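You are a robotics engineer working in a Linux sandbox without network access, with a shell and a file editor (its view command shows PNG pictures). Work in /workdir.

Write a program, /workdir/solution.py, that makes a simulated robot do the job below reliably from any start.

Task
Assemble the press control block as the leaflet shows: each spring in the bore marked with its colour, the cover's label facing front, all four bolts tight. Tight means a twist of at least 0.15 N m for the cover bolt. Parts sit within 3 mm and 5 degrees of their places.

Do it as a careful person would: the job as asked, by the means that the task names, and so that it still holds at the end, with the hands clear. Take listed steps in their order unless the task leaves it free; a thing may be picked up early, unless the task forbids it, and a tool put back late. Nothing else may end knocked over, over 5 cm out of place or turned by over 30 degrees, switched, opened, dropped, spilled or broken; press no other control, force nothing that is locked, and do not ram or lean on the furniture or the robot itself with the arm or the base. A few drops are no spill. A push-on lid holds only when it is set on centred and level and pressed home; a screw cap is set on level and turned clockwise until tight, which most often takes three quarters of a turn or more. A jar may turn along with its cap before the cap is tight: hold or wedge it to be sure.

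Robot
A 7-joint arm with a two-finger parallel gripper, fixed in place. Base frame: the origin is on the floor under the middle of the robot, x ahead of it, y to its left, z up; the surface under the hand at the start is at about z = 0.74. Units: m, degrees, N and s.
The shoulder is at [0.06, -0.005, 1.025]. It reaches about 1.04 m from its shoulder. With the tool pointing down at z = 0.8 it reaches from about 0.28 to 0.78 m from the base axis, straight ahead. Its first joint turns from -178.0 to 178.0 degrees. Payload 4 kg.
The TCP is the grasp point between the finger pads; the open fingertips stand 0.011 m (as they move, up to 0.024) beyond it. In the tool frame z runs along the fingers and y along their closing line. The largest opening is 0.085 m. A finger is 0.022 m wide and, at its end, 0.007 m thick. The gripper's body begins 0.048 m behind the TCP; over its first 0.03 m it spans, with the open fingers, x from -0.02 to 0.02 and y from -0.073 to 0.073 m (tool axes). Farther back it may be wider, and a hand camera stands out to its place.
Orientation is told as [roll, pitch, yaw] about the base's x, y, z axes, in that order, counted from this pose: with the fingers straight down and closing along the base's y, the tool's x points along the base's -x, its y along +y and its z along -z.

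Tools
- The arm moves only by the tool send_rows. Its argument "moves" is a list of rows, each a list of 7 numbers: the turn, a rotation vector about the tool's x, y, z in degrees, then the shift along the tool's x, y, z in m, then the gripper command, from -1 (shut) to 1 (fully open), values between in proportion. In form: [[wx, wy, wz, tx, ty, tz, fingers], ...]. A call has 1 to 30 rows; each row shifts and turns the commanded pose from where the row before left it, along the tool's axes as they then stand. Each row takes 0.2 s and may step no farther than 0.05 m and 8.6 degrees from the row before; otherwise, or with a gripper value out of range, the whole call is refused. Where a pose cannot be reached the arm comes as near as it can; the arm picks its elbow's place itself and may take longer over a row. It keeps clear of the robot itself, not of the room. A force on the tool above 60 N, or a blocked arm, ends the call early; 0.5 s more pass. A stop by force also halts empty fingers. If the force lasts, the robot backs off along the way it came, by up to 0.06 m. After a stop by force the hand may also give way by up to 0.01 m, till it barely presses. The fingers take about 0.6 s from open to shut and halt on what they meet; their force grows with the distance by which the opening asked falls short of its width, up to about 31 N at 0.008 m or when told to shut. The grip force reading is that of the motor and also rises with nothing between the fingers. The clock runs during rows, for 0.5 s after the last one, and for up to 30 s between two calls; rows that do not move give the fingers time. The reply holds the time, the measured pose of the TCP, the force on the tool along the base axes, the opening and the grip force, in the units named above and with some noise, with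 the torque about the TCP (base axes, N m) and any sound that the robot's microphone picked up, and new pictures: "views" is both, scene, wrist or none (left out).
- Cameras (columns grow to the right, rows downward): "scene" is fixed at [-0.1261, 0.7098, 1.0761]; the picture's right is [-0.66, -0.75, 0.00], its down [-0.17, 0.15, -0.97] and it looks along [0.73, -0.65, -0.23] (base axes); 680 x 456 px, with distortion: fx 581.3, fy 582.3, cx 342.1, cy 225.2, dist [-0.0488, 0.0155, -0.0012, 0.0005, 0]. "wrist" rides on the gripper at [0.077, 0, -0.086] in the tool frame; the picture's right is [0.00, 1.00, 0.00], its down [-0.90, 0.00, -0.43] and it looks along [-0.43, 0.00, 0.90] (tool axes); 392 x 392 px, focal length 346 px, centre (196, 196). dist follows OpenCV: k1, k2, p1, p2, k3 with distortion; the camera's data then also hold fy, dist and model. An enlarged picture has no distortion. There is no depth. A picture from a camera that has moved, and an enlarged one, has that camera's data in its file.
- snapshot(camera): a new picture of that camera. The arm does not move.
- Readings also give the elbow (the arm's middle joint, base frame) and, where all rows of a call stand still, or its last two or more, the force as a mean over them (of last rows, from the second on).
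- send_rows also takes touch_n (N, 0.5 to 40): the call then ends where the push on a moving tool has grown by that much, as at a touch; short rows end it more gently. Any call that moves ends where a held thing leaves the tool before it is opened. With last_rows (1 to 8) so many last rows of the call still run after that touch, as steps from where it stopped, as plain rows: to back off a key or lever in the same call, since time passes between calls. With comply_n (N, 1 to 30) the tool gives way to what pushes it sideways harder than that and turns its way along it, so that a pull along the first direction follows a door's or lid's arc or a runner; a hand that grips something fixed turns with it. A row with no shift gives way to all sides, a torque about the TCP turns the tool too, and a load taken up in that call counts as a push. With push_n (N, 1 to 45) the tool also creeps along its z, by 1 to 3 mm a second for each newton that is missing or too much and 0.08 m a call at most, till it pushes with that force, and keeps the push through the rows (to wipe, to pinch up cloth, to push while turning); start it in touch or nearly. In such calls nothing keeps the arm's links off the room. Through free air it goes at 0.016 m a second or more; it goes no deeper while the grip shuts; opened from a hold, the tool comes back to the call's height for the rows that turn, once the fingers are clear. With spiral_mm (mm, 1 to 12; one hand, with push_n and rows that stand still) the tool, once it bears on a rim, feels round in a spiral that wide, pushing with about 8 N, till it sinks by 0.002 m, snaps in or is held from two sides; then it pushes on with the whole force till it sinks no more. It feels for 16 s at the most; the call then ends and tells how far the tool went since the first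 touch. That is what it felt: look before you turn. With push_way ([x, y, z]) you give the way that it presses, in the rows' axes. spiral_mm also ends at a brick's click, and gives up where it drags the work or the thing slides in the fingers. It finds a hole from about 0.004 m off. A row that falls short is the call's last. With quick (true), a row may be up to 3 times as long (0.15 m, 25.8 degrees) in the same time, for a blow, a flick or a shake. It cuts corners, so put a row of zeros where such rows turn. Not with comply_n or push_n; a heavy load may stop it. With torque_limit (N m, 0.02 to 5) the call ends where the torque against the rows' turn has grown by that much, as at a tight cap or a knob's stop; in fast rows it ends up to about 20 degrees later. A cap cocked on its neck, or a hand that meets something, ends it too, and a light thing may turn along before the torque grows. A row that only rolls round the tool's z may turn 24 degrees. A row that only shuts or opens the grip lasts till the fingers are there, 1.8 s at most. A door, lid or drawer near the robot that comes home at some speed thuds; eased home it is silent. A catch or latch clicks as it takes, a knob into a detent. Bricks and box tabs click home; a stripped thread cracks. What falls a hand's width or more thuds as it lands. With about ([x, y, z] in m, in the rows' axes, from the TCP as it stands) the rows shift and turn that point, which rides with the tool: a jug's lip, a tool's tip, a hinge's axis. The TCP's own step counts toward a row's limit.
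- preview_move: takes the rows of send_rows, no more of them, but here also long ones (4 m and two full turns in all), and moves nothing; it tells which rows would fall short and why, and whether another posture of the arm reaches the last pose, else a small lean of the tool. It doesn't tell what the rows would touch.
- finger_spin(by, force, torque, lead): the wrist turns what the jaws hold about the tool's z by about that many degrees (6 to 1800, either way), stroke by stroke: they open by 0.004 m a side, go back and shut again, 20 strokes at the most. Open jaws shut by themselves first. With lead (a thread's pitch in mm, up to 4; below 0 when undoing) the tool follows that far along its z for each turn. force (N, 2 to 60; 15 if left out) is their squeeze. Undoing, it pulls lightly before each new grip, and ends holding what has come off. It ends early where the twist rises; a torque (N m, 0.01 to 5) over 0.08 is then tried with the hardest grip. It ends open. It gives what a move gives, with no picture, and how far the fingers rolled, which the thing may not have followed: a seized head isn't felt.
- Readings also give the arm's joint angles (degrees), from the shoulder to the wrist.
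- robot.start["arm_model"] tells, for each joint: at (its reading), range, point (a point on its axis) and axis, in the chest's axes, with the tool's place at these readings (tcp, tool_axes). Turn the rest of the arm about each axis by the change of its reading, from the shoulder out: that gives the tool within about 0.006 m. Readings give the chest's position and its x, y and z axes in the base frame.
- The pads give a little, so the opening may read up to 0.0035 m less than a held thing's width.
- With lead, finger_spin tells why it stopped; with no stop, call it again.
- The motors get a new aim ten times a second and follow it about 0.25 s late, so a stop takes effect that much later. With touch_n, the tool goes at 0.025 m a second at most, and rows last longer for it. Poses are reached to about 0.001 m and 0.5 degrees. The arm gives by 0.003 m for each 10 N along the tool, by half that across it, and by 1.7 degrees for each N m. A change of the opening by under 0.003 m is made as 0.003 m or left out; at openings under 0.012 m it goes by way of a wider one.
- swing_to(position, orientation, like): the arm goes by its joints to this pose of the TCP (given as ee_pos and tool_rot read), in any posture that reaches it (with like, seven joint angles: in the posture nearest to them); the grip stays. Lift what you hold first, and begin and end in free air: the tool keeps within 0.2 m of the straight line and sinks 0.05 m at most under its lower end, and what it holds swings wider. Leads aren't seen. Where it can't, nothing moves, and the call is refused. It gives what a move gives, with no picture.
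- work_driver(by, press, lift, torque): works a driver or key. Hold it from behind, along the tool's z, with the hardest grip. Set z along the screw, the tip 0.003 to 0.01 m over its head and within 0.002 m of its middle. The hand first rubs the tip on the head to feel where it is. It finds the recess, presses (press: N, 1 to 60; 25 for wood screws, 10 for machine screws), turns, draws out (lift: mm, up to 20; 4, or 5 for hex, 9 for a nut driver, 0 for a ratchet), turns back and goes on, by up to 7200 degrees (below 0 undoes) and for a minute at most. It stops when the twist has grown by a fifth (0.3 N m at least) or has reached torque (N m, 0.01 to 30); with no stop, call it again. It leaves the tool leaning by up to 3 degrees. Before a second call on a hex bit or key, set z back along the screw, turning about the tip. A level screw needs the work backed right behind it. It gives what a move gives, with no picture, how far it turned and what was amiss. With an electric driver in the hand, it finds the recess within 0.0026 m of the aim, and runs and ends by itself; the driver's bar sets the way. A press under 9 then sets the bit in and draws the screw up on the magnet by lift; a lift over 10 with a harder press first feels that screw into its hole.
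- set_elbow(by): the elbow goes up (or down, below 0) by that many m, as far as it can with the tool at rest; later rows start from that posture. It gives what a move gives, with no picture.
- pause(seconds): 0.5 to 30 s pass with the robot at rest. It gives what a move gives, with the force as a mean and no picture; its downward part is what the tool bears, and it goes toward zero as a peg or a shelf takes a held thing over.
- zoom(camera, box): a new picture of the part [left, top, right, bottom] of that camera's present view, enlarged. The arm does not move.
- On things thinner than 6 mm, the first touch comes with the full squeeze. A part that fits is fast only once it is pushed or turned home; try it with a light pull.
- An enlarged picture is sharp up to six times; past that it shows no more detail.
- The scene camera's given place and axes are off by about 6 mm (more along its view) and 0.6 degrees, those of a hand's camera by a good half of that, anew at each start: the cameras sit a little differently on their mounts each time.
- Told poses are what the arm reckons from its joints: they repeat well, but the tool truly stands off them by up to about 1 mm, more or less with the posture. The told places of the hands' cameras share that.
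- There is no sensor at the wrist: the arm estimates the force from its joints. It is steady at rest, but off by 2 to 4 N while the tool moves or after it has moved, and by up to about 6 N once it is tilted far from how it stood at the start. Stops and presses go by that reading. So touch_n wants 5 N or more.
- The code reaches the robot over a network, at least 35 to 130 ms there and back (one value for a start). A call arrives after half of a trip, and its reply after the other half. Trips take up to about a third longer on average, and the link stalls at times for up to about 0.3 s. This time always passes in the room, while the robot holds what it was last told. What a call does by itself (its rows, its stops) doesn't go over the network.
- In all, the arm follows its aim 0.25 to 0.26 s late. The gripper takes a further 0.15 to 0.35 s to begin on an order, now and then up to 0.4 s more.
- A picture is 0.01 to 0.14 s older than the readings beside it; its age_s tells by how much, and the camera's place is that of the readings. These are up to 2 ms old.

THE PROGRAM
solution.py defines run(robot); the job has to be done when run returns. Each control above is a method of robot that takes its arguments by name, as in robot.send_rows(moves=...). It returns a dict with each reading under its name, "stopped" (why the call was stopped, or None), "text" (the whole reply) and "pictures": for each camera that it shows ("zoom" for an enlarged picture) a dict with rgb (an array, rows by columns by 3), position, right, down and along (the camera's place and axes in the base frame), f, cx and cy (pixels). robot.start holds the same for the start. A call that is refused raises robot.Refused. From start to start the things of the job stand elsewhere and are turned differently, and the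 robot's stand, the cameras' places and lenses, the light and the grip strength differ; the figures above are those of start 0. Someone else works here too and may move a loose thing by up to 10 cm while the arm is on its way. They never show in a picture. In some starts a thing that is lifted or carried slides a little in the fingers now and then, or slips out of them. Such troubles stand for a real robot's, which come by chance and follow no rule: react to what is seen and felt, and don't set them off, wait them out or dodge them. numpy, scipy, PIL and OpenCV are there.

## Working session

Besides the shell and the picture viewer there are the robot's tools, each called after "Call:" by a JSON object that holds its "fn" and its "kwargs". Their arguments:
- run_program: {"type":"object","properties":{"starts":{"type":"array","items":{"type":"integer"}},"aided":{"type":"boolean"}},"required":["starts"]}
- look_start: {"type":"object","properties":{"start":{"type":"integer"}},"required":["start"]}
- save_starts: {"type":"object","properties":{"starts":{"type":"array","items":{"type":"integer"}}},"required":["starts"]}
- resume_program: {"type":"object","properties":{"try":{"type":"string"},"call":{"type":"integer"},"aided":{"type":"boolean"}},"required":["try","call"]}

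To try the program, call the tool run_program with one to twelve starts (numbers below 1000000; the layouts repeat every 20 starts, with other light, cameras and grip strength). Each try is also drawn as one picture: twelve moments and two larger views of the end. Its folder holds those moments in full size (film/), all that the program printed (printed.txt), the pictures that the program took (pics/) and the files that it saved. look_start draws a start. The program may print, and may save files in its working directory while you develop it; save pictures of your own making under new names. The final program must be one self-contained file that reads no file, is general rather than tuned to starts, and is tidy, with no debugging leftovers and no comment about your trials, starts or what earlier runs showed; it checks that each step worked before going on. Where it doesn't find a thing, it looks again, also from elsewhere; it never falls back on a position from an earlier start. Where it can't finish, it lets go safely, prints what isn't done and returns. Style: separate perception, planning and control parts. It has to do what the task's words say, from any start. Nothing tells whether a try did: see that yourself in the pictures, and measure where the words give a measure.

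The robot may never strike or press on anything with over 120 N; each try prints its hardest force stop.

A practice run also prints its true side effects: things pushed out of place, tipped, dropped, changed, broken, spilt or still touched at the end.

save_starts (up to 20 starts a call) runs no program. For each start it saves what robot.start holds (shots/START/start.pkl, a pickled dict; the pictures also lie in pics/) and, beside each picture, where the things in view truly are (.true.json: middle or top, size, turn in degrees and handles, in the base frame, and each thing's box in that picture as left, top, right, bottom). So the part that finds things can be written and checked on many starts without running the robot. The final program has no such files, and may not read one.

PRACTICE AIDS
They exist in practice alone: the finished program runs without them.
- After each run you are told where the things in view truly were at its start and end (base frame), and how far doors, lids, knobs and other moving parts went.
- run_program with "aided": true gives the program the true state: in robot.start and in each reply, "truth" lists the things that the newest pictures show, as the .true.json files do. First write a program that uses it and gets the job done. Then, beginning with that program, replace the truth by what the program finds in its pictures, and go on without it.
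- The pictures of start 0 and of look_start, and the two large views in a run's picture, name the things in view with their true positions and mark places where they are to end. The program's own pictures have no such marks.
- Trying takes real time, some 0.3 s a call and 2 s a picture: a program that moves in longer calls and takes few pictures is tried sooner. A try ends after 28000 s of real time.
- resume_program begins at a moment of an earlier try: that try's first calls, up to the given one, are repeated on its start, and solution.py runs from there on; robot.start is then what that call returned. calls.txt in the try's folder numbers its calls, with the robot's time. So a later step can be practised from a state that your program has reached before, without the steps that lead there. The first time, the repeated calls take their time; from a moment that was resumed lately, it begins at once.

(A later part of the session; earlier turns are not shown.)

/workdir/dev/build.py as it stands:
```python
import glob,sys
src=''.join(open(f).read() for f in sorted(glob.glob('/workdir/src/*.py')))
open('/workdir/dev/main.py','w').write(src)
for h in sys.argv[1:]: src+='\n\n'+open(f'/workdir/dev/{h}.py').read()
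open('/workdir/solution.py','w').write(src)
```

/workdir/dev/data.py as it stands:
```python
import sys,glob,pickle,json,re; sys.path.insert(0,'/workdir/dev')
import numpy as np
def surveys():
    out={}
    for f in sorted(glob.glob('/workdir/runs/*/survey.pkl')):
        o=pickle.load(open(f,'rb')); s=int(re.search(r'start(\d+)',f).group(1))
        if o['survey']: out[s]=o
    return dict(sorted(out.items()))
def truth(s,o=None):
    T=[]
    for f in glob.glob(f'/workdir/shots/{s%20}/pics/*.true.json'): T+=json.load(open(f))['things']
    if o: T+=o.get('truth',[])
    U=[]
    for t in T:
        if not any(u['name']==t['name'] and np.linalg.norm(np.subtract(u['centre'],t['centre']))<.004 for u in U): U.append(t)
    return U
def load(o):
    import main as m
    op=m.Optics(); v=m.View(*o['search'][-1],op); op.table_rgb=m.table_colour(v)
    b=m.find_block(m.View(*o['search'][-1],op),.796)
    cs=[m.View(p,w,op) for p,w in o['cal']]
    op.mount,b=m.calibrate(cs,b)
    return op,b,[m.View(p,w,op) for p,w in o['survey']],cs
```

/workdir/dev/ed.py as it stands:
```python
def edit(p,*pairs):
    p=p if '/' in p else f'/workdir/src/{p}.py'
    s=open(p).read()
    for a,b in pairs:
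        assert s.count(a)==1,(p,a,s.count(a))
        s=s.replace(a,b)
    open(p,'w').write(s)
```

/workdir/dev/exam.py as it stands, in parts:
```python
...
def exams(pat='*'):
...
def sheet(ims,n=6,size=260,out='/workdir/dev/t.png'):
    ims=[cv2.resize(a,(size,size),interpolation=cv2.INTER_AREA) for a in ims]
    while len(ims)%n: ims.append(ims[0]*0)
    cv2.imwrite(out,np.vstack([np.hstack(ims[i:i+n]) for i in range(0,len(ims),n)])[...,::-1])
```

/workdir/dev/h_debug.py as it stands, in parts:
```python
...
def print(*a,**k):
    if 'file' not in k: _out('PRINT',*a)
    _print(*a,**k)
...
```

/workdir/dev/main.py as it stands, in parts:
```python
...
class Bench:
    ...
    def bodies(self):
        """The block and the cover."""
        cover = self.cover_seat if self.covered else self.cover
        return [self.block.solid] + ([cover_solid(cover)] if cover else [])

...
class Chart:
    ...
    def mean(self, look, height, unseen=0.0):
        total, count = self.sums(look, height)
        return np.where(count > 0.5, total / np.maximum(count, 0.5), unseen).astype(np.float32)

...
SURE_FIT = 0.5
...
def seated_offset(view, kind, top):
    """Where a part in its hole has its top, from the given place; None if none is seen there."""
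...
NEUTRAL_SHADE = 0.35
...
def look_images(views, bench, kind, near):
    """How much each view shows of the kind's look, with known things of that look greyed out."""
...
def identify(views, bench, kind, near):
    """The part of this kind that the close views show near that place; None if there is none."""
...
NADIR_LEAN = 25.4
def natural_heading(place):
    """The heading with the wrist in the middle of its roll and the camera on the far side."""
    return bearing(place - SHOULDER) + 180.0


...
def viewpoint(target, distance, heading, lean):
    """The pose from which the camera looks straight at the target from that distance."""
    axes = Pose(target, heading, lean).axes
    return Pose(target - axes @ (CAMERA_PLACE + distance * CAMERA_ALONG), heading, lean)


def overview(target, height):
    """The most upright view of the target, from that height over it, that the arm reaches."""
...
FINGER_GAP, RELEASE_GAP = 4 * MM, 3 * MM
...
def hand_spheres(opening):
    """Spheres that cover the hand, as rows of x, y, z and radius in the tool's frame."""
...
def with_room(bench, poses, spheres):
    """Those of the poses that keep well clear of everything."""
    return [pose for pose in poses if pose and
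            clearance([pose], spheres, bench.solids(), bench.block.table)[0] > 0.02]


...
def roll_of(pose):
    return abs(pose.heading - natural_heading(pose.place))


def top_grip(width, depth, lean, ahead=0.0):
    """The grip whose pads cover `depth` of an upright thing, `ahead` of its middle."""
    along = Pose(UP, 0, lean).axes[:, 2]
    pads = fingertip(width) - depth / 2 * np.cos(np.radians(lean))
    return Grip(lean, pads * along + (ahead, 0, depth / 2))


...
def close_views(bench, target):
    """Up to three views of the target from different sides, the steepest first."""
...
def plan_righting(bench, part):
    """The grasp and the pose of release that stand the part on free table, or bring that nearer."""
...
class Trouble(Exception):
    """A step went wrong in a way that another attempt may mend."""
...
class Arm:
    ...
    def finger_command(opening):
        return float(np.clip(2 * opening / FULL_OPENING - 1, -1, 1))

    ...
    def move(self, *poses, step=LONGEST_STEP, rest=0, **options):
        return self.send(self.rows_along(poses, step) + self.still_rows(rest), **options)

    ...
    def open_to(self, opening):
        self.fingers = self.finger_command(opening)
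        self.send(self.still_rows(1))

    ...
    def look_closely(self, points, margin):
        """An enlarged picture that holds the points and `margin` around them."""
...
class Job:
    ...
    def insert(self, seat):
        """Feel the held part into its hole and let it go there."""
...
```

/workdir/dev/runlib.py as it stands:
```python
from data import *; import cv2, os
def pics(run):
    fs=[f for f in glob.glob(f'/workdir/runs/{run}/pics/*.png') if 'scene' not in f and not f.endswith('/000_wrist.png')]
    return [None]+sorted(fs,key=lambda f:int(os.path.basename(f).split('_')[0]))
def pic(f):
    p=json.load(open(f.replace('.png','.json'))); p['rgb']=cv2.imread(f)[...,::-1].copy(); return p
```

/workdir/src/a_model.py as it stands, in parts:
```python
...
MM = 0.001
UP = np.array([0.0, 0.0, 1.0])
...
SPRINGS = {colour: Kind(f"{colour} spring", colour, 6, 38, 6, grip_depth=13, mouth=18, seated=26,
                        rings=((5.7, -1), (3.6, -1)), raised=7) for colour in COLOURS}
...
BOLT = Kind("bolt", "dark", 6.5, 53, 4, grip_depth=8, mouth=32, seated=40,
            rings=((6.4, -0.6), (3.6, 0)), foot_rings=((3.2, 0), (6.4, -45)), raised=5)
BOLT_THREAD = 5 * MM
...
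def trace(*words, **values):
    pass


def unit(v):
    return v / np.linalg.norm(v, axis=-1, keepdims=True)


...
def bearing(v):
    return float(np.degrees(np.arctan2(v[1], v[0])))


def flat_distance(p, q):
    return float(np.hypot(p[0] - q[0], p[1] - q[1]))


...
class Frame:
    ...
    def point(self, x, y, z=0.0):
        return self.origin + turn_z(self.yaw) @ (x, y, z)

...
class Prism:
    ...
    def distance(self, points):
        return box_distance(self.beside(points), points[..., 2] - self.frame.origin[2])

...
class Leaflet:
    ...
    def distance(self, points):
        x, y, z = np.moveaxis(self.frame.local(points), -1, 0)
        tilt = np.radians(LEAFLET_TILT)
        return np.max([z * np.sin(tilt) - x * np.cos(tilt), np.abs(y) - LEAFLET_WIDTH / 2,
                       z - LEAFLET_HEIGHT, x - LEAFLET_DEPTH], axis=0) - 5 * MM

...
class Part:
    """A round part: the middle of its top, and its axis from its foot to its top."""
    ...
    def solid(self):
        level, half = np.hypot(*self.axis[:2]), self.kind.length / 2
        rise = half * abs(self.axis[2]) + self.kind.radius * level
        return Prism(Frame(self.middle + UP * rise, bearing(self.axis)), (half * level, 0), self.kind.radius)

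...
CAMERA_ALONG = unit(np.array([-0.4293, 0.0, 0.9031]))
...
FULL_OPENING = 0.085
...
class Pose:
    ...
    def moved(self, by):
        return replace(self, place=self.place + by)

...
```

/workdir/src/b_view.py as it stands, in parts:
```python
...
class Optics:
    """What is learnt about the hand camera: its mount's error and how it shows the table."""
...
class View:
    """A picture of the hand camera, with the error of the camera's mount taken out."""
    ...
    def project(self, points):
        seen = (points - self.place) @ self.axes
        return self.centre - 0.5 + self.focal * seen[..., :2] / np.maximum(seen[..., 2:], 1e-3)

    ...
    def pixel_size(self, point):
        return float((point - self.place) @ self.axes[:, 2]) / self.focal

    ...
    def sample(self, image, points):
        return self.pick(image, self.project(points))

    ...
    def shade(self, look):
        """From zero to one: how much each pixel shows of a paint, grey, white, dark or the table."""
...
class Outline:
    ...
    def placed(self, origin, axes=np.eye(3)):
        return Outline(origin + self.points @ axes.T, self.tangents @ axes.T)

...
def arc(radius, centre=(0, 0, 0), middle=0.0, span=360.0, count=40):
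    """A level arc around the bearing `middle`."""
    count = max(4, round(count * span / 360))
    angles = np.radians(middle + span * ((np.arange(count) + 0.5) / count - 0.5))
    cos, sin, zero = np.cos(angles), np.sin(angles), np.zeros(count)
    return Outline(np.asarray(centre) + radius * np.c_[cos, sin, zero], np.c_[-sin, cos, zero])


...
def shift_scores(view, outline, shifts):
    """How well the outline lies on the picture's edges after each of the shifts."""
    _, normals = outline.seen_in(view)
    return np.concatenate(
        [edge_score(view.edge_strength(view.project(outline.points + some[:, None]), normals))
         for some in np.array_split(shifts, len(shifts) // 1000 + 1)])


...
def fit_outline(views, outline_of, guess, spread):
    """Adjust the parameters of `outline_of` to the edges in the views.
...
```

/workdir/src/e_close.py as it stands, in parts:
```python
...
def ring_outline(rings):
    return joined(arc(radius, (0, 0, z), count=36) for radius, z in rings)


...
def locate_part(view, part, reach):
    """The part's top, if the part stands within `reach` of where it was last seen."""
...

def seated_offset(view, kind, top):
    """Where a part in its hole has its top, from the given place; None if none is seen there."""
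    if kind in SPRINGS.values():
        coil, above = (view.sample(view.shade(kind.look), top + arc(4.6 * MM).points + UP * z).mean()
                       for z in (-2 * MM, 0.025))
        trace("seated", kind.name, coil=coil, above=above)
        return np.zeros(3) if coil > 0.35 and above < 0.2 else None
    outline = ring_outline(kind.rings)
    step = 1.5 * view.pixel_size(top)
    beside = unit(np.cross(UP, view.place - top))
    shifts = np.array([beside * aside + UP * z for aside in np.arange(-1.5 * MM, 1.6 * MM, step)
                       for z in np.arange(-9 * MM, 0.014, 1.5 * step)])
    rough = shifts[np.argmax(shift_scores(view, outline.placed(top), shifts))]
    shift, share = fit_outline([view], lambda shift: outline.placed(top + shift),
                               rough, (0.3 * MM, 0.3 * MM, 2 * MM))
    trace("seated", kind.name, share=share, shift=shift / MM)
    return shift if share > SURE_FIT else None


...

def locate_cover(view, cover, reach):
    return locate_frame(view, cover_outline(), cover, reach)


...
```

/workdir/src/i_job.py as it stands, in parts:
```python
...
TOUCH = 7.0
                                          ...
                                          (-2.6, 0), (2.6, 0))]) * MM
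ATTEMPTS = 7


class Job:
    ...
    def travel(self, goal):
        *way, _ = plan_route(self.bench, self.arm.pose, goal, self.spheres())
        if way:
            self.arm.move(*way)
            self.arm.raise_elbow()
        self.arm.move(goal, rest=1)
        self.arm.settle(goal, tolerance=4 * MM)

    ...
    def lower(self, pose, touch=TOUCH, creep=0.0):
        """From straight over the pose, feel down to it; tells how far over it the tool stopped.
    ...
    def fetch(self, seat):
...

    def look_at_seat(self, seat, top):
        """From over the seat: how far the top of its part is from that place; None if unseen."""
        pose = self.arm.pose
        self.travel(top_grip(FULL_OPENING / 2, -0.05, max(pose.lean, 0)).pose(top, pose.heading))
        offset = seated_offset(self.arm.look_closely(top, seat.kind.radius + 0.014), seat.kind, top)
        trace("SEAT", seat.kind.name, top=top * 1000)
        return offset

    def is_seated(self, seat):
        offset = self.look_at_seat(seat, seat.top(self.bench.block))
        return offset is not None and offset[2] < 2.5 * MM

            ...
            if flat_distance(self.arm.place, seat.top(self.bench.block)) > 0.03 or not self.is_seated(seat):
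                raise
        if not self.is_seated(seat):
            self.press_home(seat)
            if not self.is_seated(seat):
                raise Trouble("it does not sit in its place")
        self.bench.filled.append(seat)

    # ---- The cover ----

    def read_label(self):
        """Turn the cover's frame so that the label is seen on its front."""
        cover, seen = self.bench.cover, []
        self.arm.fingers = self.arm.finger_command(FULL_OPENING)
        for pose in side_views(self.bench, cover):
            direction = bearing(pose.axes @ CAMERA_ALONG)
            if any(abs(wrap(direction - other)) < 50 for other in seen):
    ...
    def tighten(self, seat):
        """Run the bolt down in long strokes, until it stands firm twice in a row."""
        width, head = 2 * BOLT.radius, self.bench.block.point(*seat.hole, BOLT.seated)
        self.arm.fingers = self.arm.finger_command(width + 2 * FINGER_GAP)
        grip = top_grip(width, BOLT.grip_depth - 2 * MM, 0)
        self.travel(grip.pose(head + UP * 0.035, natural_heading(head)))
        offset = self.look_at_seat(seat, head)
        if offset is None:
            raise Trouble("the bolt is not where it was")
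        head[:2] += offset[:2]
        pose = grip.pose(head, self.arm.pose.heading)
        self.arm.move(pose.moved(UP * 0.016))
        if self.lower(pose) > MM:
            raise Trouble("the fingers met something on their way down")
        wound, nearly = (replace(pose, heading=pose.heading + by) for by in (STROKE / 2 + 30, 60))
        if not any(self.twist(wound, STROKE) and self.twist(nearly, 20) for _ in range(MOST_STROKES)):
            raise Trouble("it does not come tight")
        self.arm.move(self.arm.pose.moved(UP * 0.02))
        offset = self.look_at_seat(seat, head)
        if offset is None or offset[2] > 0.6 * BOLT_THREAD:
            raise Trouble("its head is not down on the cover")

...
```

```bash
cd /workdir && grep -n -A16 "STEP dowel 2" runs/035_start41/trace.txt | cut -c1-220; echo; grep -A28 "STEP dowel 1" runs/035_start45/trace.txt | cut -c1-220; echo;  grep -h stroke runs/035_start43/trace.txt | head -8 | cut -c1-150; grep -h stroke runs/035_start44/trace.txt | head -8| cut -c1-150
```

```text
109:389 p55 STEP dowel 2
110-397 p56 locate dowel share=0.9 moved=[0.62, 0.55, 0.0] painted=1.0 
111-397 p56 plan dowel 2 lean=0.0 roll=-80.0 top=[585.26, -77.69, 769.85] 
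112-409 p56 took width=10.1 short=0.0 
113-412 p57 HAND dowel top=[564.64, 22.65, 861.56] heading=92.56 TRUE d=[-0.6, 0.7, 0.4] tilt=0 yaw=0.0
114-412 p57 marks n=1.0 shift=[0.33, -0.45, 0.0] 
115-419 p57 insert short=0.0 entry=5.79 force=[-0.6, 0.3, -0.4] 
116-423 p58 seated dowel share=0.83 shift=[0.19, -1.55, 2.57] 
117-423 p58 SEAT dowel top=[564.0, 22.08, 809.85] TRUE d=[-0.0, -0.1, 0.2] tilt=0 yaw=-6.0
118-430 p59 seated dowel share=0.83 shift=[0.27, -1.64, 2.8] 
119-430 p59 SEAT dowel top=[564.0, 22.08, 809.85] TRUE d=[-0.0, -0.1, 0.2] tilt=0 yaw=-6.0
120-430 p59 PRINT dowel 2: it does not sit in its place
121-438 p60 block moved=[-0.01, 0.51, 0.0] yaw=0.01 
122-465 p72 stock 4 [] 
123-465 p72 PRINT dowel 2: no dowel is seen where the fingers have room
124-476 p73 block moved=[0.26, -0.0, 0.0] yaw=0.05 
125-504 p85 stock 4 [] 

339 p51 STEP dowel 1
344 p52 locate dowel share=0.94 moved=[0.81, 0.88, 0.0] painted=1.0 
344 p52 plan dowel 1 lean=0.0 roll=0.0 top=[649.67, 2.22, 769.09] 
351 p52 took width=9.7 short=0.0 
354 p52 STOP send_rows stopped in row 9: the held thing left the tool; the commanded pose is now the measured one [0.6301, 0.0603, 0.8618] 0.0
354 p52 PRINT dowel 1: it slipped out of the fingers
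359 p53 block moved=[0.17, -0.13, 0.0] yaw=-0.02 
384 p65 stock 5 [] 
384 p65 lead dowel best=0.67 at=[634.34, 47.71, 744.09] 
395 p68 standing dowel level=739.09 share=0.03 foot=0.0 look=1.0 
395 p68 EXAM dowel views=3.0 near=[634.34, 47.71, 744.09] TRUE [0.633, 0.058, 0.745] tilt=90 yaw=12.0
404 p68 elbow q=[19.3, 49.1, 45.6, 80.3, -36.3, 65.6, -54.2] to=[3.1, 43.4, 13.8, 79.4, -11.1, 58.4, -72.4] 
405 p69 locate dowel share=0.97 moved=[0.12, 1.05, 0.0] painted=1.0 
405 p69 plan dowel 1 lean=0.0 roll=-80.0 top=[612.87, -50.04, 769.09] 
414 p69 took width=10.1 short=0.0 
421 p70 HAND dowel top=[596.06, 127.53, 861.58] heading=263.41 TRUE d=[0.5, -0.0, 1.4] tilt=0 yaw=108.0
421 p70 marks n=2.0 shift=[-0.48, 0.42, 0.0] 
428 p70 insert short=4.01 entry=2.42 force=[-0.8, 0.4, 1.4] 
430 p71 HAND dowel top=[595.36, 128.66, 861.58] heading=263.46 TRUE d=[-0.3, -0.4, 1.4] tilt=1 yaw=108.0
430 p71 marks n=2.0 shift=[0.14, -0.04, 0.0] 
434 p71 insert short=0.0 entry=6.81 force=[-1.2, -0.5, 1.1] 
437 p72 seated dowel share=0.85 shift=[-0.1, 0.66, 0.81] 
437 p72 SEAT dowel top=[595.69, 128.17, 809.09] TRUE d=[0.3, -0.2, 0.9] tilt=0 yaw=108.0
437 p72 STEP dowel 2
437 p72 PRINT dowel 2: no dowel is seen where the fingers have room
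444 p73 block moved=[0.15, -0.18, 0.0] yaw=0.06 
468 p85 stock 4 [] 
468 p85 lead dowel best=0.68 at=[634.21, 47.96, 744.09] 
480 p88 standing dowel level=739.09 share=-0.09 foot=0.0 look=1.0 

1033 p155 stroke False turned=240.3 w=[12.8, 12.8, 12.8] grip=43.3 f=[-1.2, -4.1, 0.4] q=-106.1 
1047 p155 stroke False turned=240.1 w=[12.8, 12.8, 12.8] grip=43.6 f=[1.3, -4.4, -1.4] q=-105.7 
1065 p155 stroke False turned=239.9 w=[12.8, 12.8, 12.8] grip=43.9 f=[-0.5, -2.9, 0.0] q=-105.7 
1082 p155 stroke False turned=240.1 w=[12.8, 12.8, 12.8] grip=44.1 f=[-2.0, 3.0, -1.6] q=-106.1 
1099 p155 stroke False turned=240.0 w=[11.5, 12.2, 13.1] grip=43.8 f=[-0.5, 0.1, 1.4] q=-105.3 
1108 p155 stroke True turned=9.7 w=[12.8, 12.8, 11.5] grip=44.3 f=[-0.4, -1.1, -0.2] q=-16.7 
1133 p157 stroke False turned=240.3 w=[12.8, 12.8, 12.8] grip=44.0 f=[-7.4, -0.6, -0.1] q=-98.8 
1149 p157 stroke False turned=240.3 w=[12.8, 12.8, 12.8] grip=44.0 f=[-4.8, -2.7, -0.1] q=-98.0 
561 p74 stroke False turned=240.4 w=[12.9, 12.9, 12.9] grip=38.6 f=[-5.5, -2.5, -0.7] q=-115.6 
576 p74 stroke False turned=239.8 w=[12.9, 12.9, 12.9] grip=38.7 f=[-4.8, -1.9, 0.4] q=-115.9 
594 p74 stroke False turned=240.5 w=[12.9, 12.9, 12.9] grip=38.4 f=[-3.1, -1.0, 0.8] q=-116.3 
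610 p74 stroke False turned=239.9 w=[12.9, 12.9, 12.9] grip=39.0 f=[1.0, -0.1, -2.2] q=-116.7 
625 p74 stroke False turned=240.1 w=[13.2, 12.3, 13.2] grip=38.5 f=[1.3, 1.7, 1.1] q=-117.0 
638 p74 stroke False turned=19.6 w=[12.9, 11.5, 12.9] grip=38.5 f=[0.2, 2.5, 1.8] q=-28.2 
663 p76 stroke False turned=240.6 w=[12.9, 12.9, 12.9] grip=38.9 f=[-6.5, -0.3, 0.1] q=-107.3 
680 p76 stroke False turned=240.6 w=[12.9, 12.9, 12.9] grip=39.0 f=[-4.1, -1.0, 0.3] q=-105.5 
```

```bash
cd /workdir && cat src/e_stray.py; cat dev/exam.py
```

```text
# ---- Parts that have fallen or have been moved ----

NEUTRAL_SHADE = 0.35
FLAT_BONUS = 0.06


def find_leads(chart, bench, kind, most=5):
    """Places that show the kind's look where no known thing accounts for it, the likeliest first."""
    body = bench.bodies()[-1 if bench.covered else 0]
    bases = [(0, None), (RACK_SIZES[:, 2].mean(), bench.racks),
             (body.frame.origin[2] - chart.table, [body])][:1 if kind.look == "grey" else 3]
    scores = {}
    for (base, supports), rise in product(bases, (kind.foot_radius, kind.length)):
        hiding = bench.lookalikes(kind, chart.table + base)
        score = chart.spots(kind.look, base + rise, kind.foot_radius, hiding)
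        beside = np.ones_like(score)
        for solid in supports or []:
            chart.erase(beside, solid, 5 * MM)
        for solid in hiding:
            chart.erase(score, solid.footprint if solid is bench.leaflet else solid, MM)
        scores[base + rise] = score if supports is None else score * (1 - beside)
    leads = []
    while len(leads) < most:
        height = max(scores, key=lambda height: scores[height].max())
        _, best, _, cell = cv2.minMaxLoc(scores[height])
        if best < 0.2:
            break
        leads.append(chart.place(cell, height))
        trace("lead", kind.name, best=best, at=leads[-1] * 1000)
        for score in scores.values():
            chart.erase(score, Prism(Frame(leads[-1], 0)), 0.025)
    return leads


def silhouette_probes(kind):
    """Points just inside and outside of a part's silhouette, and how much each counts.

    Each row holds the way along the axis, the way across it, the end's bulge, the way past the
    end and the weight.
    """
    half = kind.length / 2
    flanks = [(half - depth, side * (kind.radius_at(depth) + out * MM), 0, 0, weight / 16)
              for depth in np.linspace(2 * MM, kind.length - 2 * MM, 8) for side in (1, -1)
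              for out, weight in ((-3.5, 0.25), (-1.3, 0.4), (1.3, -0.4), (3.5, -0.25))]
    ends = [(end * half, across * radius, end * radius, end * out * MM, weight / 6)
            for end, radius in ((1, kind.radius), (-1, kind.foot_radius)) for across in (-0.4, 0, 0.4)
            for out, weight in ((-1.6, 0.35), (1.3, -0.2), (3.5, -0.15))]
    return np.array(flanks + ends, float)


def silhouette_scores(views, images, probes, racks, middles, axes):
    """For each placing of a part: how much more of its look lies inside its outline than around."""
    along, across, bulge, past, weight = probes.T
    spine = middles[:, None] + along[:, None] * axes[:, None]
    sunk = np.any([rack.distance(spine) < 0 for rack in racks], axis=0)
    total = 0
    for view, image in zip(views, images):
        rays = unit(middles - view.place)
        side = unit(np.cross(axes, rays) + 1e-9)
        ahead = past + bulge * np.abs(np.sum(axes * rays, axis=1, keepdims=True))
        points = spine + across[:, None] * side[:, None] + ahead[..., None] * np.cross(rays, side)[:, None]
        total += np.where(sunk, 0.4 * (weight > 0), view.sample(image, points)) @ weight
    return total / len(views)


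def look_images(views, bench, kind, near):
    """How much each view shows of the kind's look, with known things of that look greyed out."""
    images = []
    for view in views:
        known = view.clear.copy()
        for solid in bench.lookalikes(kind, near[2]):
            view.blot(known, solid.corners(bench.block.table, MM))
        image = NEUTRAL_SHADE + known * (view.shade(kind.look) - NEUTRAL_SHADE)
        images.append(cv2.GaussianBlur(image, (0, 0), 0.7 * MM / view.pixel_size(near)))
    return images


def fit_silhouette(score_of, kind, seeds, floor, flat):
    """The best-scoring part, by random search from the seeds: flat on the floor, or anyhow over it."""
    random = np.random.default_rng(0)
    middles = random.choice(seeds, 2000 if flat else 6000)
    axes = random.normal(size=middles.shape)
    lying = Part(kind, UP, turn_y(kind.lying_tilt) @ UP).resting(floor)
    for spread in 4 * MM * 0.72 ** np.arange(9):
        if flat:
            axes = unit(axes * (1, 1, 0)) * lying.axis[0] + UP * lying.axis[2]
            middles[:, 2] = lying.middle[2]
        axes = unit(axes)
        reach = kind.length / 2 * np.abs(axes[:, 2]) + kind.foot_radius * np.hypot(*axes[:, :2].T)
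        scores = score_of(middles, axes) - 0.05 * np.maximum(floor - MM + reach - middles[:, 2], 0) / MM
        best = np.argsort(-scores)[:40]
        middle, axis, score = middles[best[0]], axes[best[0]], scores[best[0]]
        middles, axes = np.repeat(middles[best], 40, axis=0), np.repeat(axes[best], 40, axis=0)
        middles = middles + random.normal(0, spread, middles.shape)
        axes = axes + random.normal(0, 1.5 * spread / kind.length, axes.shape)
        axes[::4] *= -1
        middles[0], axes[0] = middle, axis
    return score, Part(kind, middle + axis * kind.length / 2, axis)


def find_fallen(views, bench, kind, near):
    """The part that lies or leans around that place, by its silhouette; None if there is none."""
    images, table = look_images(views, bench, kind, near), bench.block.table
    ticks = np.arange(-0.036, 0.037, 2 * MM)
    grid = near + np.array(list(product(ticks, ticks, ticks)))
    grid = grid[grid[:, 2] > table + 3 * MM]
    filled = np.min([view.sample(image, grid) for view, image in zip(views, images)], axis=0)
    if filled.max() < NEUTRAL_SHADE + 0.05:
        return None
    seeds = grid[filled > (NEUTRAL_SHADE + filled.max()) / 2]
    score_of = partial(silhouette_scores, views, images, silhouette_probes(kind), bench.racks)
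    best, part = fit_silhouette(score_of, kind, seeds, table, flat=False)
    trace("free", kind.name, score=best, tilt=part.tilt, mid=part.middle * 1000)
    for level in bench.levels(kind, part.middle):
        score, flat = fit_silhouette(score_of, kind, seeds, level, flat=True)
        trace("flat", kind.name, score=score, level=level * 1000)
        if score + FLAT_BONUS > best:
            best, part = score + FLAT_BONUS, flat
    return part if best > 0.42 else None


def find_standing(views, bench, kind, near):
    """The part that stands near that place on its foot or on its top, by the rings on its end."""
    best, part = SURE_FIT, None
    for level, rings in product(bench.levels(kind, near), filter(None, (kind.rings, kind.foot_rings))):
        outline = ring_outline(rings)
        rough = views[0].on_level(views[0].project(near), level + kind.length)
        end, _ = locate(views[0], outline, rough, 0.016)
        places, shares = zip(*(locate(view, outline, end, 2.5 * MM) for view in views))
        score = np.mean(shares) - 0.15 * max(np.max(np.linalg.norm(places - end, axis=1)) / MM - 1, 0)
        trace("standing", kind.name, level=level * 1000, share=score, foot=rings is not kind.rings, look=any(shows_look(view, kind, end) for view in views))
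        if score > best and any(shows_look(view, kind, end) for view in views):
            best = score
            part = Part(kind, end) if rings is kind.rings else Part(kind, end - UP * kind.length, -UP)
    return part


def ribbing(view, part):
    """How sharply the flank changes along the axis where the part should have its grooves."""
    depths = np.arange(*part.kind.ribbed, 0.25 * MM)
    side = unit(np.cross(part.axis, view.place - part.middle))
    turns = np.linspace(-0.7, 0.7, 15)[:, None]
    around = part.kind.radius * (np.cos(turns) * np.cross(side, part.axis) + np.sin(turns) * side)
    flank = part.top - depths[:, None, None] * part.axis + around
    brightness = np.log(view.sample(view.relative, flank).mean(axis=-1) + 0.05)
    return np.sort(np.abs(brightness[3:] - brightness[:-3]).mean(axis=1))[-len(depths) // 4:].mean()


def identify(views, bench, kind, near):
    """The part of this kind that the close views show near that place; None if there is none."""
    if part := find_standing(views, bench, kind, near):
        return part
    part = find_fallen(views, bench, kind, near)
    if part and kind.ribbed:
        trace("ribs", a=[ribbing(view, part) for view in views], b=[ribbing(view, part.reversed()) for view in views])
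        return max(part, part.reversed(), key=lambda way: sum(ribbing(view, way) for view in views))
    return part.reversed() if part and kind.ends_alike and part.tilt > 90 else part


from data import *
import cv2, main as m
KINDS={k.name:k for k in m.PARTS_LIST}
NAME={'cage':'valve cage','poppet':'hollow poppet','dowel':'dowel pin','orifice':'brass orifice','bolt':'cover bolt','cover':'control cover',**{f'{c} spring':f'{c} poppet spring' for c in m.COLOURS}}
def bench_of(d):
    P=lambda s:m.Prism(m.Frame(s[0],s[1]),s[2],s[3])
    return m.Bench(m.Block(*d['block']),d['leaflet'] and m.Leaflet(m.Frame(*d['leaflet'])),d['cover'] and m.Frame(*d['cover']),[P(s) for s in d['racks']],[P(s) for s in d['key']],[m.Part(KINDS[n],t,a) for n,t,a in d['parts']],d['free'],[m.Seat(KINDS[n],h,'') for n,h in d['filled']],d['covered'])
def exams(pat='*'):
    for f in sorted(glob.glob(f'/workdir/runs/{pat}/exam.pkl')):
        for i,e in enumerate(pickle.load(open(f,'rb'))):
            op=m.Optics(*e['optics']); e['id']=f.split('/')[-2]+':%d'%i
            e['V']=[m.View(p,w,op) for p,w in e['views']]; e['B']=bench_of(e['bench']); e['K']=KINDS.get(e['kind'])
            T=[t for t in e['truth'] if NAME[e['kind']] in t['name']]
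            e['T']=min(T,key=lambda t:np.linalg.norm(t['centre']-e['near'])) if T else None
            if e['T'] and np.linalg.norm(e['T']['centre']-e['near'])>.06: e['T']=None
            yield e
def sheet(ims,n=6,size=260,out='/workdir/dev/t.png'):
    ims=[cv2.resize(a,(size,size),interpolation=cv2.INTER_AREA) for a in ims]
    while len(ims)%n: ims.append(ims[0]*0)
    cv2.imwrite(out,np.vstack([np.hstack(ims[i:i+n]) for i in range(0,len(ims),n)])[...,::-1])
```

```bash
cd /workdir/dev && python3 build.py >/dev/null && cat > /tmp/e.py <<'E'
import sys; sys.path.insert(0,'/workdir/dev')
from exam import *
e=next(exams('035_start45')); ims=[v.rgb.astype(np.uint8) for v in e['V']]
for v,im in zip(e['V'],ims):
    cv2.circle(im,tuple(v.project(np.array(e['T']['centre'])).round().astype(int).tolist()),3,(255,0,0),1)
ims+=[cv2.cvtColor((255*i).astype(np.uint8),cv2.COLOR_GRAY2RGB) for i in m.look_images(e['V'],e['B'],e['K'],e['near'])]
sheet(ims,3,392)
print([np.round(v.place,3) for v in e['V']],e['B'].block)
E
python3 /tmp/e.py
```

```text
[array([0.634, 0.048, 0.984]), array([0.735, 0.057, 0.96 ]), array([ 0.562, -0.022,  0.962])] Block(origin=array([0.57996971, 0.0998415 , 0.79508668]), yaw=np.float64(-0.13833017296767616), bore_y={'green': 0.056, 'red': 0.0, 'blue': -0.056})
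```

View /workdir/dev/t.png

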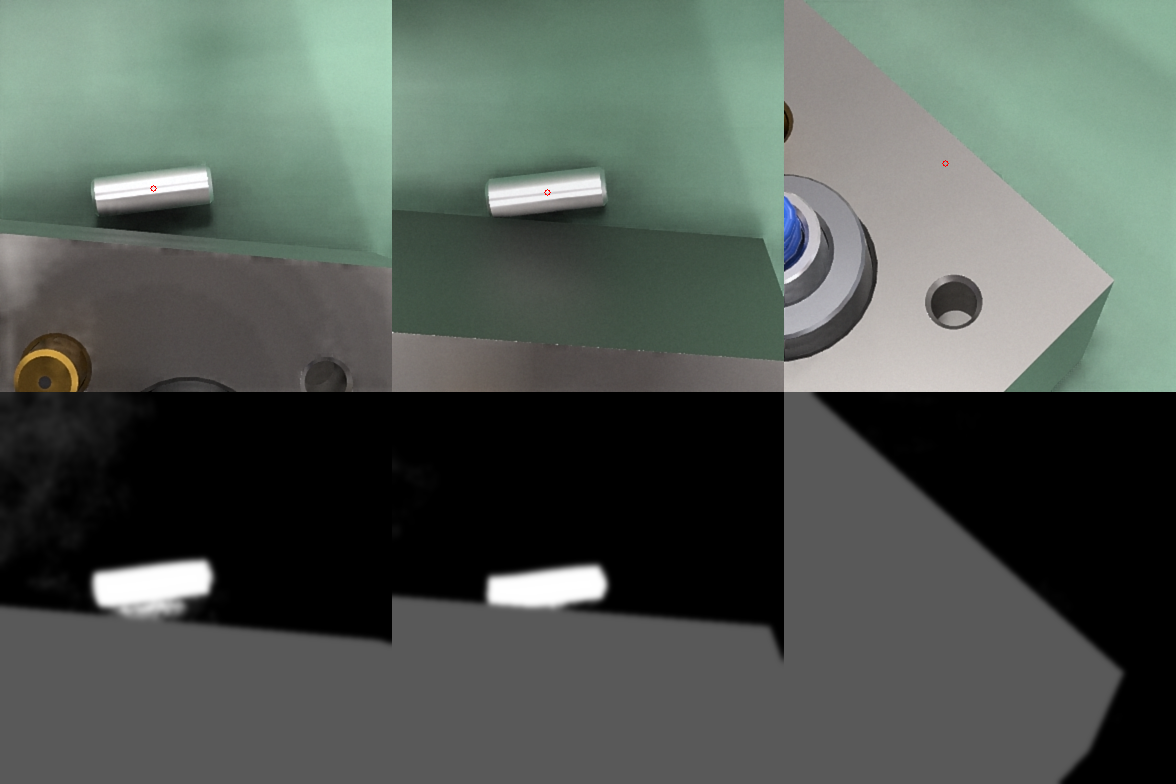

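```bash
cd /workdir && python3 - <<'E'
import sys; sys.path.insert(0,'/workdir/dev')
from ed import edit
edit('g_plan',('''    """Up to three views of the target from different sides, the steepest first."""
    poses = [viewpoint(target, 0.24, natural_heading(target) + twist, lean)
             for twist in (0, -40, 40, -80, 80) for lean in (NADIR_LEAN, 0, 12, 38, 50, 62)]
    chosen = []
    for pose in sorted(with_room(bench, filter(reachable, poses), hand_spheres(FULL_OPENING)),
                       key=lambda pose: abs(pose.lean - NADIR_LEAN) + 0.05 * roll_of(pose)):
        ray = pose.axes @ CAMERA_ALONG
''','''    """Up to three views of the target from different sides, the open and steep ones first."""
    def cost(pose):
        sight = target - np.outer(np.linspace(0, 0.2, 80), pose.axes @ CAMERA_ALONG)
        gaps = np.min([solid.distance(sight) for solid in bench.bodies()], axis=0)
        hidden = gaps.min() < min(gaps[0], 8 * MM) - MM
        return abs(pose.lean - NADIR_LEAN) + 0.05 * roll_of(pose) + 100 * hidden

    poses = [viewpoint(target, 0.24, natural_heading(target) + twist, lean)
             for twist in (0, -40, 40, -80, 80, -120, 120) for lean in (NADIR_LEAN, 0, 12, 38, 50, 62)]
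    chosen = []
    for pose in sorted(with_room(bench, filter(reachable, poses), hand_spheres(FULL_OPENING)), key=cost):
        ray = pose.axes @ CAMERA_ALONG
'''))
edit('e_stray',('''    filled = np.min([view.sample(image, grid) for view, image in zip(views, images)], axis=0)
    if filled.max() < NEUTRAL_SHADE + 0.05:
        return None
''','''    seen = [view.sample(image, grid) for view, image in zip(views, images)]
    filled = (np.min(seen, axis=0) + np.median(seen, axis=0)) / 2
    if filled.max() < NEUTRAL_SHADE + 0.05:
        return None
'''))
edit('e_close',('''    shifts = np.array([beside * aside + UP * z for aside in np.arange(-1.5 * MM, 1.6 * MM, step)
                       for z in np.arange(-9 * MM, 0.014, 1.5 * step)])
    rough = shifts[np.argmax(shift_scores(view, outline.placed(top), shifts))]
    shift, share = fit_outline([view], lambda shift: outline.placed(top + shift),
                               rough, (0.3 * MM, 0.3 * MM, 2 * MM))
    trace("seated", kind.name, share=share, shift=shift / MM)
    return shift if share > SURE_FIT else None
''','''    shifts = np.array(list(product(np.arange(-1.5 * MM, 1.6 * MM, step), np.arange(-4 * MM, 0.016, 1.5 * step))))
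    rough = shifts[np.argmax(shift_scores(view, outline.placed(top), shifts @ ways))]
    shift, share = fit_outline([view], lambda shift: outline.placed(top + shift @ ways), rough, (MM, 2 * MM))
    trace("seated", kind.name, share=share, shift=shift @ ways / MM)
    return shift @ ways if share > SURE_FIT else None
'''),("    beside = unit(np.cross(UP, view.place - top))\n","    ways = np.array([unit(np.cross(UP, view.place - top)), UP])\n"))
E
cd dev; python3 build.py >/dev/null; cat check_exam.py; cat check_right.py; cat > /tmp/e.py <<'E'
import sys; sys.path.insert(0,'/workdir/dev')
from exam import *
m.trace=lambda *a,**k: print(*a,{x:np.round(v,2).tolist() for x,v in k.items()})
e=next(exams('035_start45'))
p=m.identify(e['V'],e['B'],e['K'],e['near']); print(p.middle,p.tilt,m.bearing(p.axis))
r=m.plan_righting(e['B'],p); print(r and (r[0].pose,r[0].width,r[0].gap,r[1]))
print([ (round(q.heading),q.lean) for q in m.close_views(e['B'],e['near'])])
E
python3 /tmp/e.py; cd ..; grep -h "seated" runs/035_*/trace.txt runs/027_*/trace.txt | grep -v spring | awk '{print $4}' | sort | uniq -c
```

```text
from exam import *
import time
log=[]
m.trace=lambda *w,**v: log.append((w[0],{k:np.round(np.array(x,float),2).tolist() for k,x in v.items()}))
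for e in exams(sys.argv[1]):
    if len(sys.argv)>2 and not re.search(sys.argv[2],e['id']+' '+e['kind']): continue
    log.clear(); t=time.time(); p=m.identify(e['V'],e['B'],e['K'],e['near']); T=e['T']
    s='%s %s'%(e['id'][4:],e['kind'])
    if p:
        s+=' tilt %.0f'%p.tilt
        if T: s+='/%s d=%s'%(T.get('tilt'),np.round((p.middle-T['centre'])*1000).astype(int).tolist())
        if 'expect' in e: s+=' dot %.2f'%(p.axis@e['expect'][1])
    else: s+=' NONE %s'%(T and T.get('tilt'))
    s+=' | st '+' '.join('%s%.2f%s'%('f'*int(v['foot']),v['share'],'' if v['look'] else 'x') for w,v in log if w=='standing')
    s+=''.join(' | %s %s'%(w,[x for k,x in v.items() if k not in('mid','level')]) for w,v in log if w!='standing')
    print(s,'%.1fs'%(time.time()-t))
from exam import *; from main import *; import time, collections
rng=np.random.default_rng(int(sys.argv[1])); C=collections.Counter(); fails=[]; tmax=0
B=pickle.load(open('benches.pkl','rb'))
for n in range(int(sys.argv[2])):
    s=int(rng.integers(20)); bench=bench_of(B[s]); part=bench.parts.pop(rng.integers(16)); K=part.kind; table=bench.block.table
    while True:
        c=part.top+np.r_[rng.normal(0,.035,2),0]; ax=turn_z(rng.uniform(0,360))@turn_y(K.lying_tilt)@UP
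        if not K.ends_alike and K is not BOLT and rng.random()<.1: ax=-UP
        p=Part(K,c+ax*K.length/2,ax).resting(table)
        racks=[r for r in bench.racks if r.beside(p.middle)<-.004]
        if racks: p=p.resting(racks[0].frame.origin[2])
        sp=p.spheres
        if min((q.distance(sp[:,:3])-sp[:,3]).min() for q in bench.solids())>-.0003: break
    p0=p; steps=[]
    for k in range(5):
        if p.tilt<1 and any(grasps_of(bench,Part(K,p.top))): break
        t=time.time(); plan=plan_righting(bench,p); tmax=max(tmax,time.time()-t)
        if not plan: steps.append('X'); break
        g,r=plan; p=carried(p,g.pose,r); steps.append('%d>%d(r%.2f,az%d)%s'%(g.pose.lean,r.lean,flat_distance(p.middle,SHOULDER),wrap(bearing(p.axis)-bearing(p.middle-SHOULDER)),'o'*int(abs(g.width-2*K.radius)>1e-6)))
        if K.ends_alike and p.tilt>90: p=p.reversed()
    else: steps.append('LOOP')
    C[len(steps) if steps[-1] not in('X','LOOP') else steps[-1]]+=1
    if len(steps)>2 or steps[-1] in('X','LOOP'):
        sp=p0.spheres; near=sorted((round(float((q.distance(sp[:,:3])-sp[:,3]).min()*1000)),round(float((q.frame.origin[2]-table)*1000))) for q in bench.solids())[:3]
        print(s,K.name,'r=%.2f z=%.0f'%(flat_distance(p0.middle,SHOULDER),(p0.lowest-table)*1000),'az=%.0f'%wrap(bearing(p0.axis)-bearing(p0.middle-SHOULDER)),steps,near)
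print(C,tmax)
     79 bolt
     24 cage
     17 dowel
      8 orifice
     24 poppetTraceback (most recent call last):
  File "/tmp/e.py", line 5, in <module>
    p=m.identify(e['V'],e['B'],e['K'],e['near']); print(p.middle,p.tilt,m.bearing(p.axis))
  File "/workdir/dev/main.py", line 1230, in identify
    if part := find_standing(views, bench, kind, near):
               ~~~~~~~~~~~~~^^^^^^^^^^^^^^^^^^^^^^^^^^
  File "/workdir/dev/main.py", line 1210, in find_standing
    trace("standing", kind.name, level=level * 1000, share=score, foot=rings is not kind.rings, look=any(shows_look(view, kind, end) for view in views))
    ~~~~~^^^^^^^^^^^^^^^^^^^^^^^^^^^^^^^^^^^^^^^^^^^^^^^^^^^^^^^^^^^^^^^^^^^^^^^^^^^^^^^^^^^^^^^^^^^^^^^^^^^^^^^^^^^^^^^^^^^^^^^^^^^^^^^^^^^^^^^^^^^^^^^
  File "/tmp/e.py", line 3, in <lambda>
    m.trace=lambda *a,**k: print(*a,{x:np.round(v,2).tolist() for x,v in k.items()})
                                       ~~~~~~~~^^^^^
    return _wrapfunc(a, 'round', decimals=decimals, out=out)
    return _wrapit(obj, method, *args, **kwds)
    result = getattr(arr, method)(*args, **kwds)
numpy._core._exceptions._UFuncOutputCastingError: Cannot cast ufunc 'multiply' output from dtype('float64') to dtype('bool') with casting rule 'same_kind'
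```

```bash
cd /workdir/dev; sed -i 's/np.round(v,2)/np.round(np.array(v,float),2)/' /tmp/e.py; python3 /tmp/e.py; cat > check_seat.py <<'E'
from runlib import *; from exam import *; import collections
log={}
m.trace=lambda *w,**v: log.update(v)
R=collections.defaultdict(list)
for run in [r.split('/')[-2] for p in sys.argv[1:] for r in sorted(glob.glob(f'/workdir/runs/{p}*/states.pkl'))]:
    st=pickle.load(open(f'/workdir/runs/{run}/states.pkl','rb'))[-1]; op=m.Optics(*st['optics']); P=pics(run)
    for l in open(f'/workdir/runs/{run}/trace.txt'):
        g=re.match(r'\d+ p(\d+) SEAT (\w+) top=(\[.*?\])(?: TRUE d=(\[.*?\]))?',l)
        if not g or g[2] not in KINDS: continue
        top=np.array(eval(g[3]))/1000; d=eval(g[4]) if g[4] else None; K=KINDS[g[2]]
        if d and np.hypot(d[0],d[1])>5: d=None
        v=m.View(pic(P[int(g[1])]),.03,op); o=m.seated_offset(v,K,top)
        R[g[2]].append((round(log['share'],2),round(log['shift'][2]-(d[2] if d else 0),1) if d or K is not m.BOLT else 0.,run[-2:]+':'+g[1]))
for k,r in R.items():
    z=np.array([x[1] for x in r]); print(k,len(r),'share min',sorted(r)[:3],'z',z.mean().round(2),z.std().round(2),sorted(r,key=lambda x:-abs(x[1]))[:3])
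E
python3 check_seat.py 027 035
```

```text
standing dowel {'level': 739.09, 'share': 0.03, 'foot': 0.0, 'look': 1.0}
free dowel {'score': 0.52, 'tilt': 92.84, 'mid': [632.26, 58.24, 745.35]}
flat dowel {'score': 0.52, 'level': 739.09}
[0.6318983  0.05823793 0.74408668] 90.0 101.06126302077864
(Pose(place=array([0.64382672, 0.05955035, 0.763529  ]), heading=np.float64(185.8145388896077), lean=0), np.float64(0.030576762445370678), 0.002, Pose(place=array([0.43085121, 0.18568453, 0.763529  ]), heading=np.float64(206.58361554752565), lean=0))
[(185, 25.4), (185, 0), (265, 50)]
cage 24 share min [(0.51, np.float64(-3.2), '32:30'), (0.51, np.float64(-0.6), '20:24'), (0.61, np.float64(-0.6), '20:56')] z -0.38 0.82 [(0.51, np.float64(-3.2), '32:30'), (0.81, np.float64(-1.3), '45:27'), (0.67, np.float64(-1.2), '41:30')]
poppet 24 share min [(0.47, np.float64(6.3), '41:39'), (0.65, np.float64(0.6), '29:39'), (0.66, np.float64(-1.7), '45:39')] z 0.24 1.68 [(0.47, np.float64(6.3), '41:39'), (0.75, np.float64(2.8), '34:39'), (0.8, np.float64(-2.2), '44:36')]
orifice 8 share min [(0.93, np.float64(-0.4), '45:51'), (0.94, np.float64(-1.2), '29:51'), (0.94, np.float64(-0.0), '34:51')] z 0.0 0.96 [(0.95, np.float64(-1.5), '32:51'), (0.95, np.float64(1.4), '20:80'), (0.94, np.float64(-1.2), '29:51')]
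dowel 17 share min [(0.75, np.float64(-0.7), '41:59'), (0.76, np.float64(-0.0), '20:86'), (0.78, np.float64(-0.7), '41:58')] z -0.16 0.63 [(0.85, np.float64(-1.4), '45:72'), (0.88, np.float64(1.0), '43:102'), (0.82, np.float64(0.9), '43:99')]
bolt 79 share min [(0.65, np.float64(-0.5), '29:73'), (0.67, np.float64(-3.4), '32:80'), (0.68, 0.0, '32:66')] z 0.81 1.1 [(0.67, np.float64(-3.4), '32:80'), (0.75, np.float64(3.2), '44:78'), (0.79, np.float64(3.0), '44:74')]
```

```bash
cd /workdir && python3 - <<'E'
import sys; sys.path.insert(0,'/workdir/dev')
from ed import edit
s=open('src/e_close.py').read()
a=s.index('def seated_offset'); b=s.index('def locate_cover')
s=s[:a]+'''def proudness(view, kind, top):
    """How far over that place a part in its hole has its top; None if none is seen there."""
    if kind in SPRINGS.values():
        coil, above = (view.sample(view.shade(kind.look), top + arc(4.6 * MM).points + UP * z).mean()
                       for z in (-2 * MM, 0.025))
        trace("seated", kind.name, coil=coil, above=above)
        return 0.0 if coil > 0.35 and above < 0.2 else None
    outline, ray = ring_outline(kind.rings), view.place - top
    step, beside = 1.5 * view.pixel_size(top), unit(np.cross(UP, ray))
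    shifts = np.array([beside * aside + UP * z for aside in np.arange(-1.5 * MM, 1.6 * MM, step)
                       for z in np.arange(-5 * MM, 0.016, 1.5 * step)])
    rough = shifts[np.argmax(shift_scores(view, outline.placed(top), shifts))]
    shift, share = fit_outline([view], lambda shift: outline.placed(top + shift),
                               rough, (0.3 * MM, 0.3 * MM, 2 * MM))
    height = shift[2] - ray[2] * (shift[:2] @ ray[:2]) / (ray[:2] @ ray[:2])    # on the hole's axis
    trace("seated", kind.name, share=share, height=height / MM, slope=ray[2] / np.hypot(*ray[:2]))
    return height if share > SURE_FIT else None


'''+s[b:]
open('src/e_close.py','w').write(s)
s=open('src/i_job.py').read()
a=s.index('    def look_at_seat'); b=s.index('    # ---- The cover ----')
s=s[:a]+'''    def is_seated(self, kind, top):
        """Look from aslant whether a part of this kind has its top at that place."""
        self.travel(top_grip(FULL_OPENING / 2, -0.05, 0).pose(top, self.arm.pose.heading))
        height = proudness(self.arm.look_closely(top, kind.radius + 0.014), kind, top)
        trace("SEAT", kind.name, top=top * 1000)
        return height is not None and height < MOST_PROUD

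    def press_home(self, kind, top):
        """Press on a part in its hole with the shut fingertips; tells whether it is felt at its height."""
        pose = top_grip(0, 0, 0).pose(top - UP * MOST_PROUD, self.arm.pose.heading)
        self.travel(pose.moved(UP * (kind.mouth + kind.length - kind.seated + 0.012)))
        self.arm.open_to(0)
        short = self.lower(pose, touch=1.5 * TOUCH)
        trace("pressed", short=short / MM)
        self.arm.move(self.arm.pose.moved(UP * 0.02))
        self.arm.open_to(FULL_OPENING / 2)
        return 0 < short < 1.5 * MOST_PROUD

    def fit_part(self, seat):
        self.fetch(seat)
        try:
            self.insert(seat)
        except Dropped:
            self.held, top = None, seat.top(self.bench.block)
            if flat_distance(self.arm.place, top) > 0.03 or not self.is_seated(seat.kind, top):
                raise
        place = seat.kind, seat.top(self.bench.block)
        if not (self.is_seated(*place) or self.press_home(*place) or self.is_seated(*place)):
            raise Trouble("it does not sit in its place")
        self.bench.filled.append(seat)

'''+s[b:]
open('src/i_job.py','w').write(s)
edit('i_job',('''        width, head = 2 * BOLT.radius, self.bench.block.point(*seat.hole, BOLT.seated)
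        self.arm.fingers = self.arm.finger_command(width + 2 * FINGER_GAP)
        grip = top_grip(width, BOLT.grip_depth - 2 * MM, 0)
        self.travel(grip.pose(head + UP * 0.035, natural_heading(head)))
        offset = self.look_at_seat(seat, head)
        if offset is None:
            raise Trouble("the bolt is not where it was")
        head[:2] += offset[:2]
        pose = grip.pose(head, self.arm.pose.heading)
        self.arm.move(pose.moved(UP * 0.016))
''','''        width, bolt = 2 * BOLT.radius, Part(BOLT, seat.top(self.bench.block))
        self.arm.fingers = self.arm.finger_command(width + 2 * FINGER_GAP)
        self.travel(overview(bolt.top, 0.19))
        top = locate_part(self.arm.look_closely(bolt.top, 0.02), bolt, 4 * MM)
        if top is None:
            raise Trouble("the bolt is not where it was")
        head = top - UP * BOLT_THREAD
        pose = top_grip(width, BOLT.grip_depth - 2 * MM, 0).pose(head, natural_heading(head))
        self.travel(pose.moved(UP * 0.02))
'''),('''        offset = self.look_at_seat(seat, head)
        if offset is None or offset[2] > 0.6 * BOLT_THREAD:
''','''        if not self.is_seated(BOLT, head):
'''),('''ATTEMPTS = 7
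''','''MOST_PROUD = 3.5 * MM
ATTEMPTS = 7
'''))
edit('dev/check_seat.py',("m.seated_offset(v,K,top)","m.proudness(v,K,top)\n        if log['slope']>2.8: continue"),("log['shift'][2]","float(log['height'])"))
E
cd dev; python3 build.py >/dev/null; python3 check_seat.py 027 035; grep -h "seated.*spring" ../runs/0{27,35}_*/trace.txt | awk '{print $6,$7}' | sort | awk '{printf "%s %s; ",$1,$2}'
```

```text
cage 15 share min [(0.68, -1.2, '41:30'), (0.72, -0.2, '41:24'), (0.8, -0.1, '41:27')] z -0.36 0.61 [(0.87, -1.4, '45:27'), (0.68, -1.2, '41:30'), (0.9, -1.0, '20:24')]
poppet 17 share min [(0.78, -0.8, '32:33'), (0.78, -0.7, '41:33'), (0.78, 0.4, '29:33')] z -0.05 0.99 [(0.83, -2.2, '44:36'), (0.86, -1.5, '45:33'), (0.87, 1.3, '43:82')]
dowel 15 share min [(0.78, -0.7, '32:56'), (0.78, -0.0, '20:86'), (0.79, -0.1, '41:54')] z -0.23 0.68 [(0.85, -1.5, '45:72'), (0.88, 1.0, '43:102'), (0.82, -0.9, '41:58')]
bolt 75 share min [(0.69, 0.0, '32:66'), (0.69, 2.4, '43:162'), (0.72, 1.3, '20:145')] z 0.82 1.17 [(0.76, -4.0, '32:80'), (0.83, 3.4, '44:78'), (0.78, 3.0, '29:64')]
coil=0.96 above=0.0; coil=0.97 above=0.0; coil=0.98 above=0.0; coil=0.98 above=0.0; coil=0.99 above=0.0; coil=0.99 above=0.0; coil=0.99 above=0.0; coil=1.0 above=0.0; coil=1.0 above=0.0; coil=1.0 above=0.0; coil=1.0 above=0.0; coil=1.0 above=0.0; coil=1.0 above=0.0; coil=1.0 above=0.0; coil=1.0 above=0.0; coil=1.0 above=0.0; coil=1.0 above=0.0; coil=1.0 above=0.0; coil=1.0 above=0.0; coil=1.0 above=0.0; coil=1.0 above=0.0; coil=1.0 above=0.0; coil=1.0 above=0.0; coil=1.0 above=0.14; 
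```

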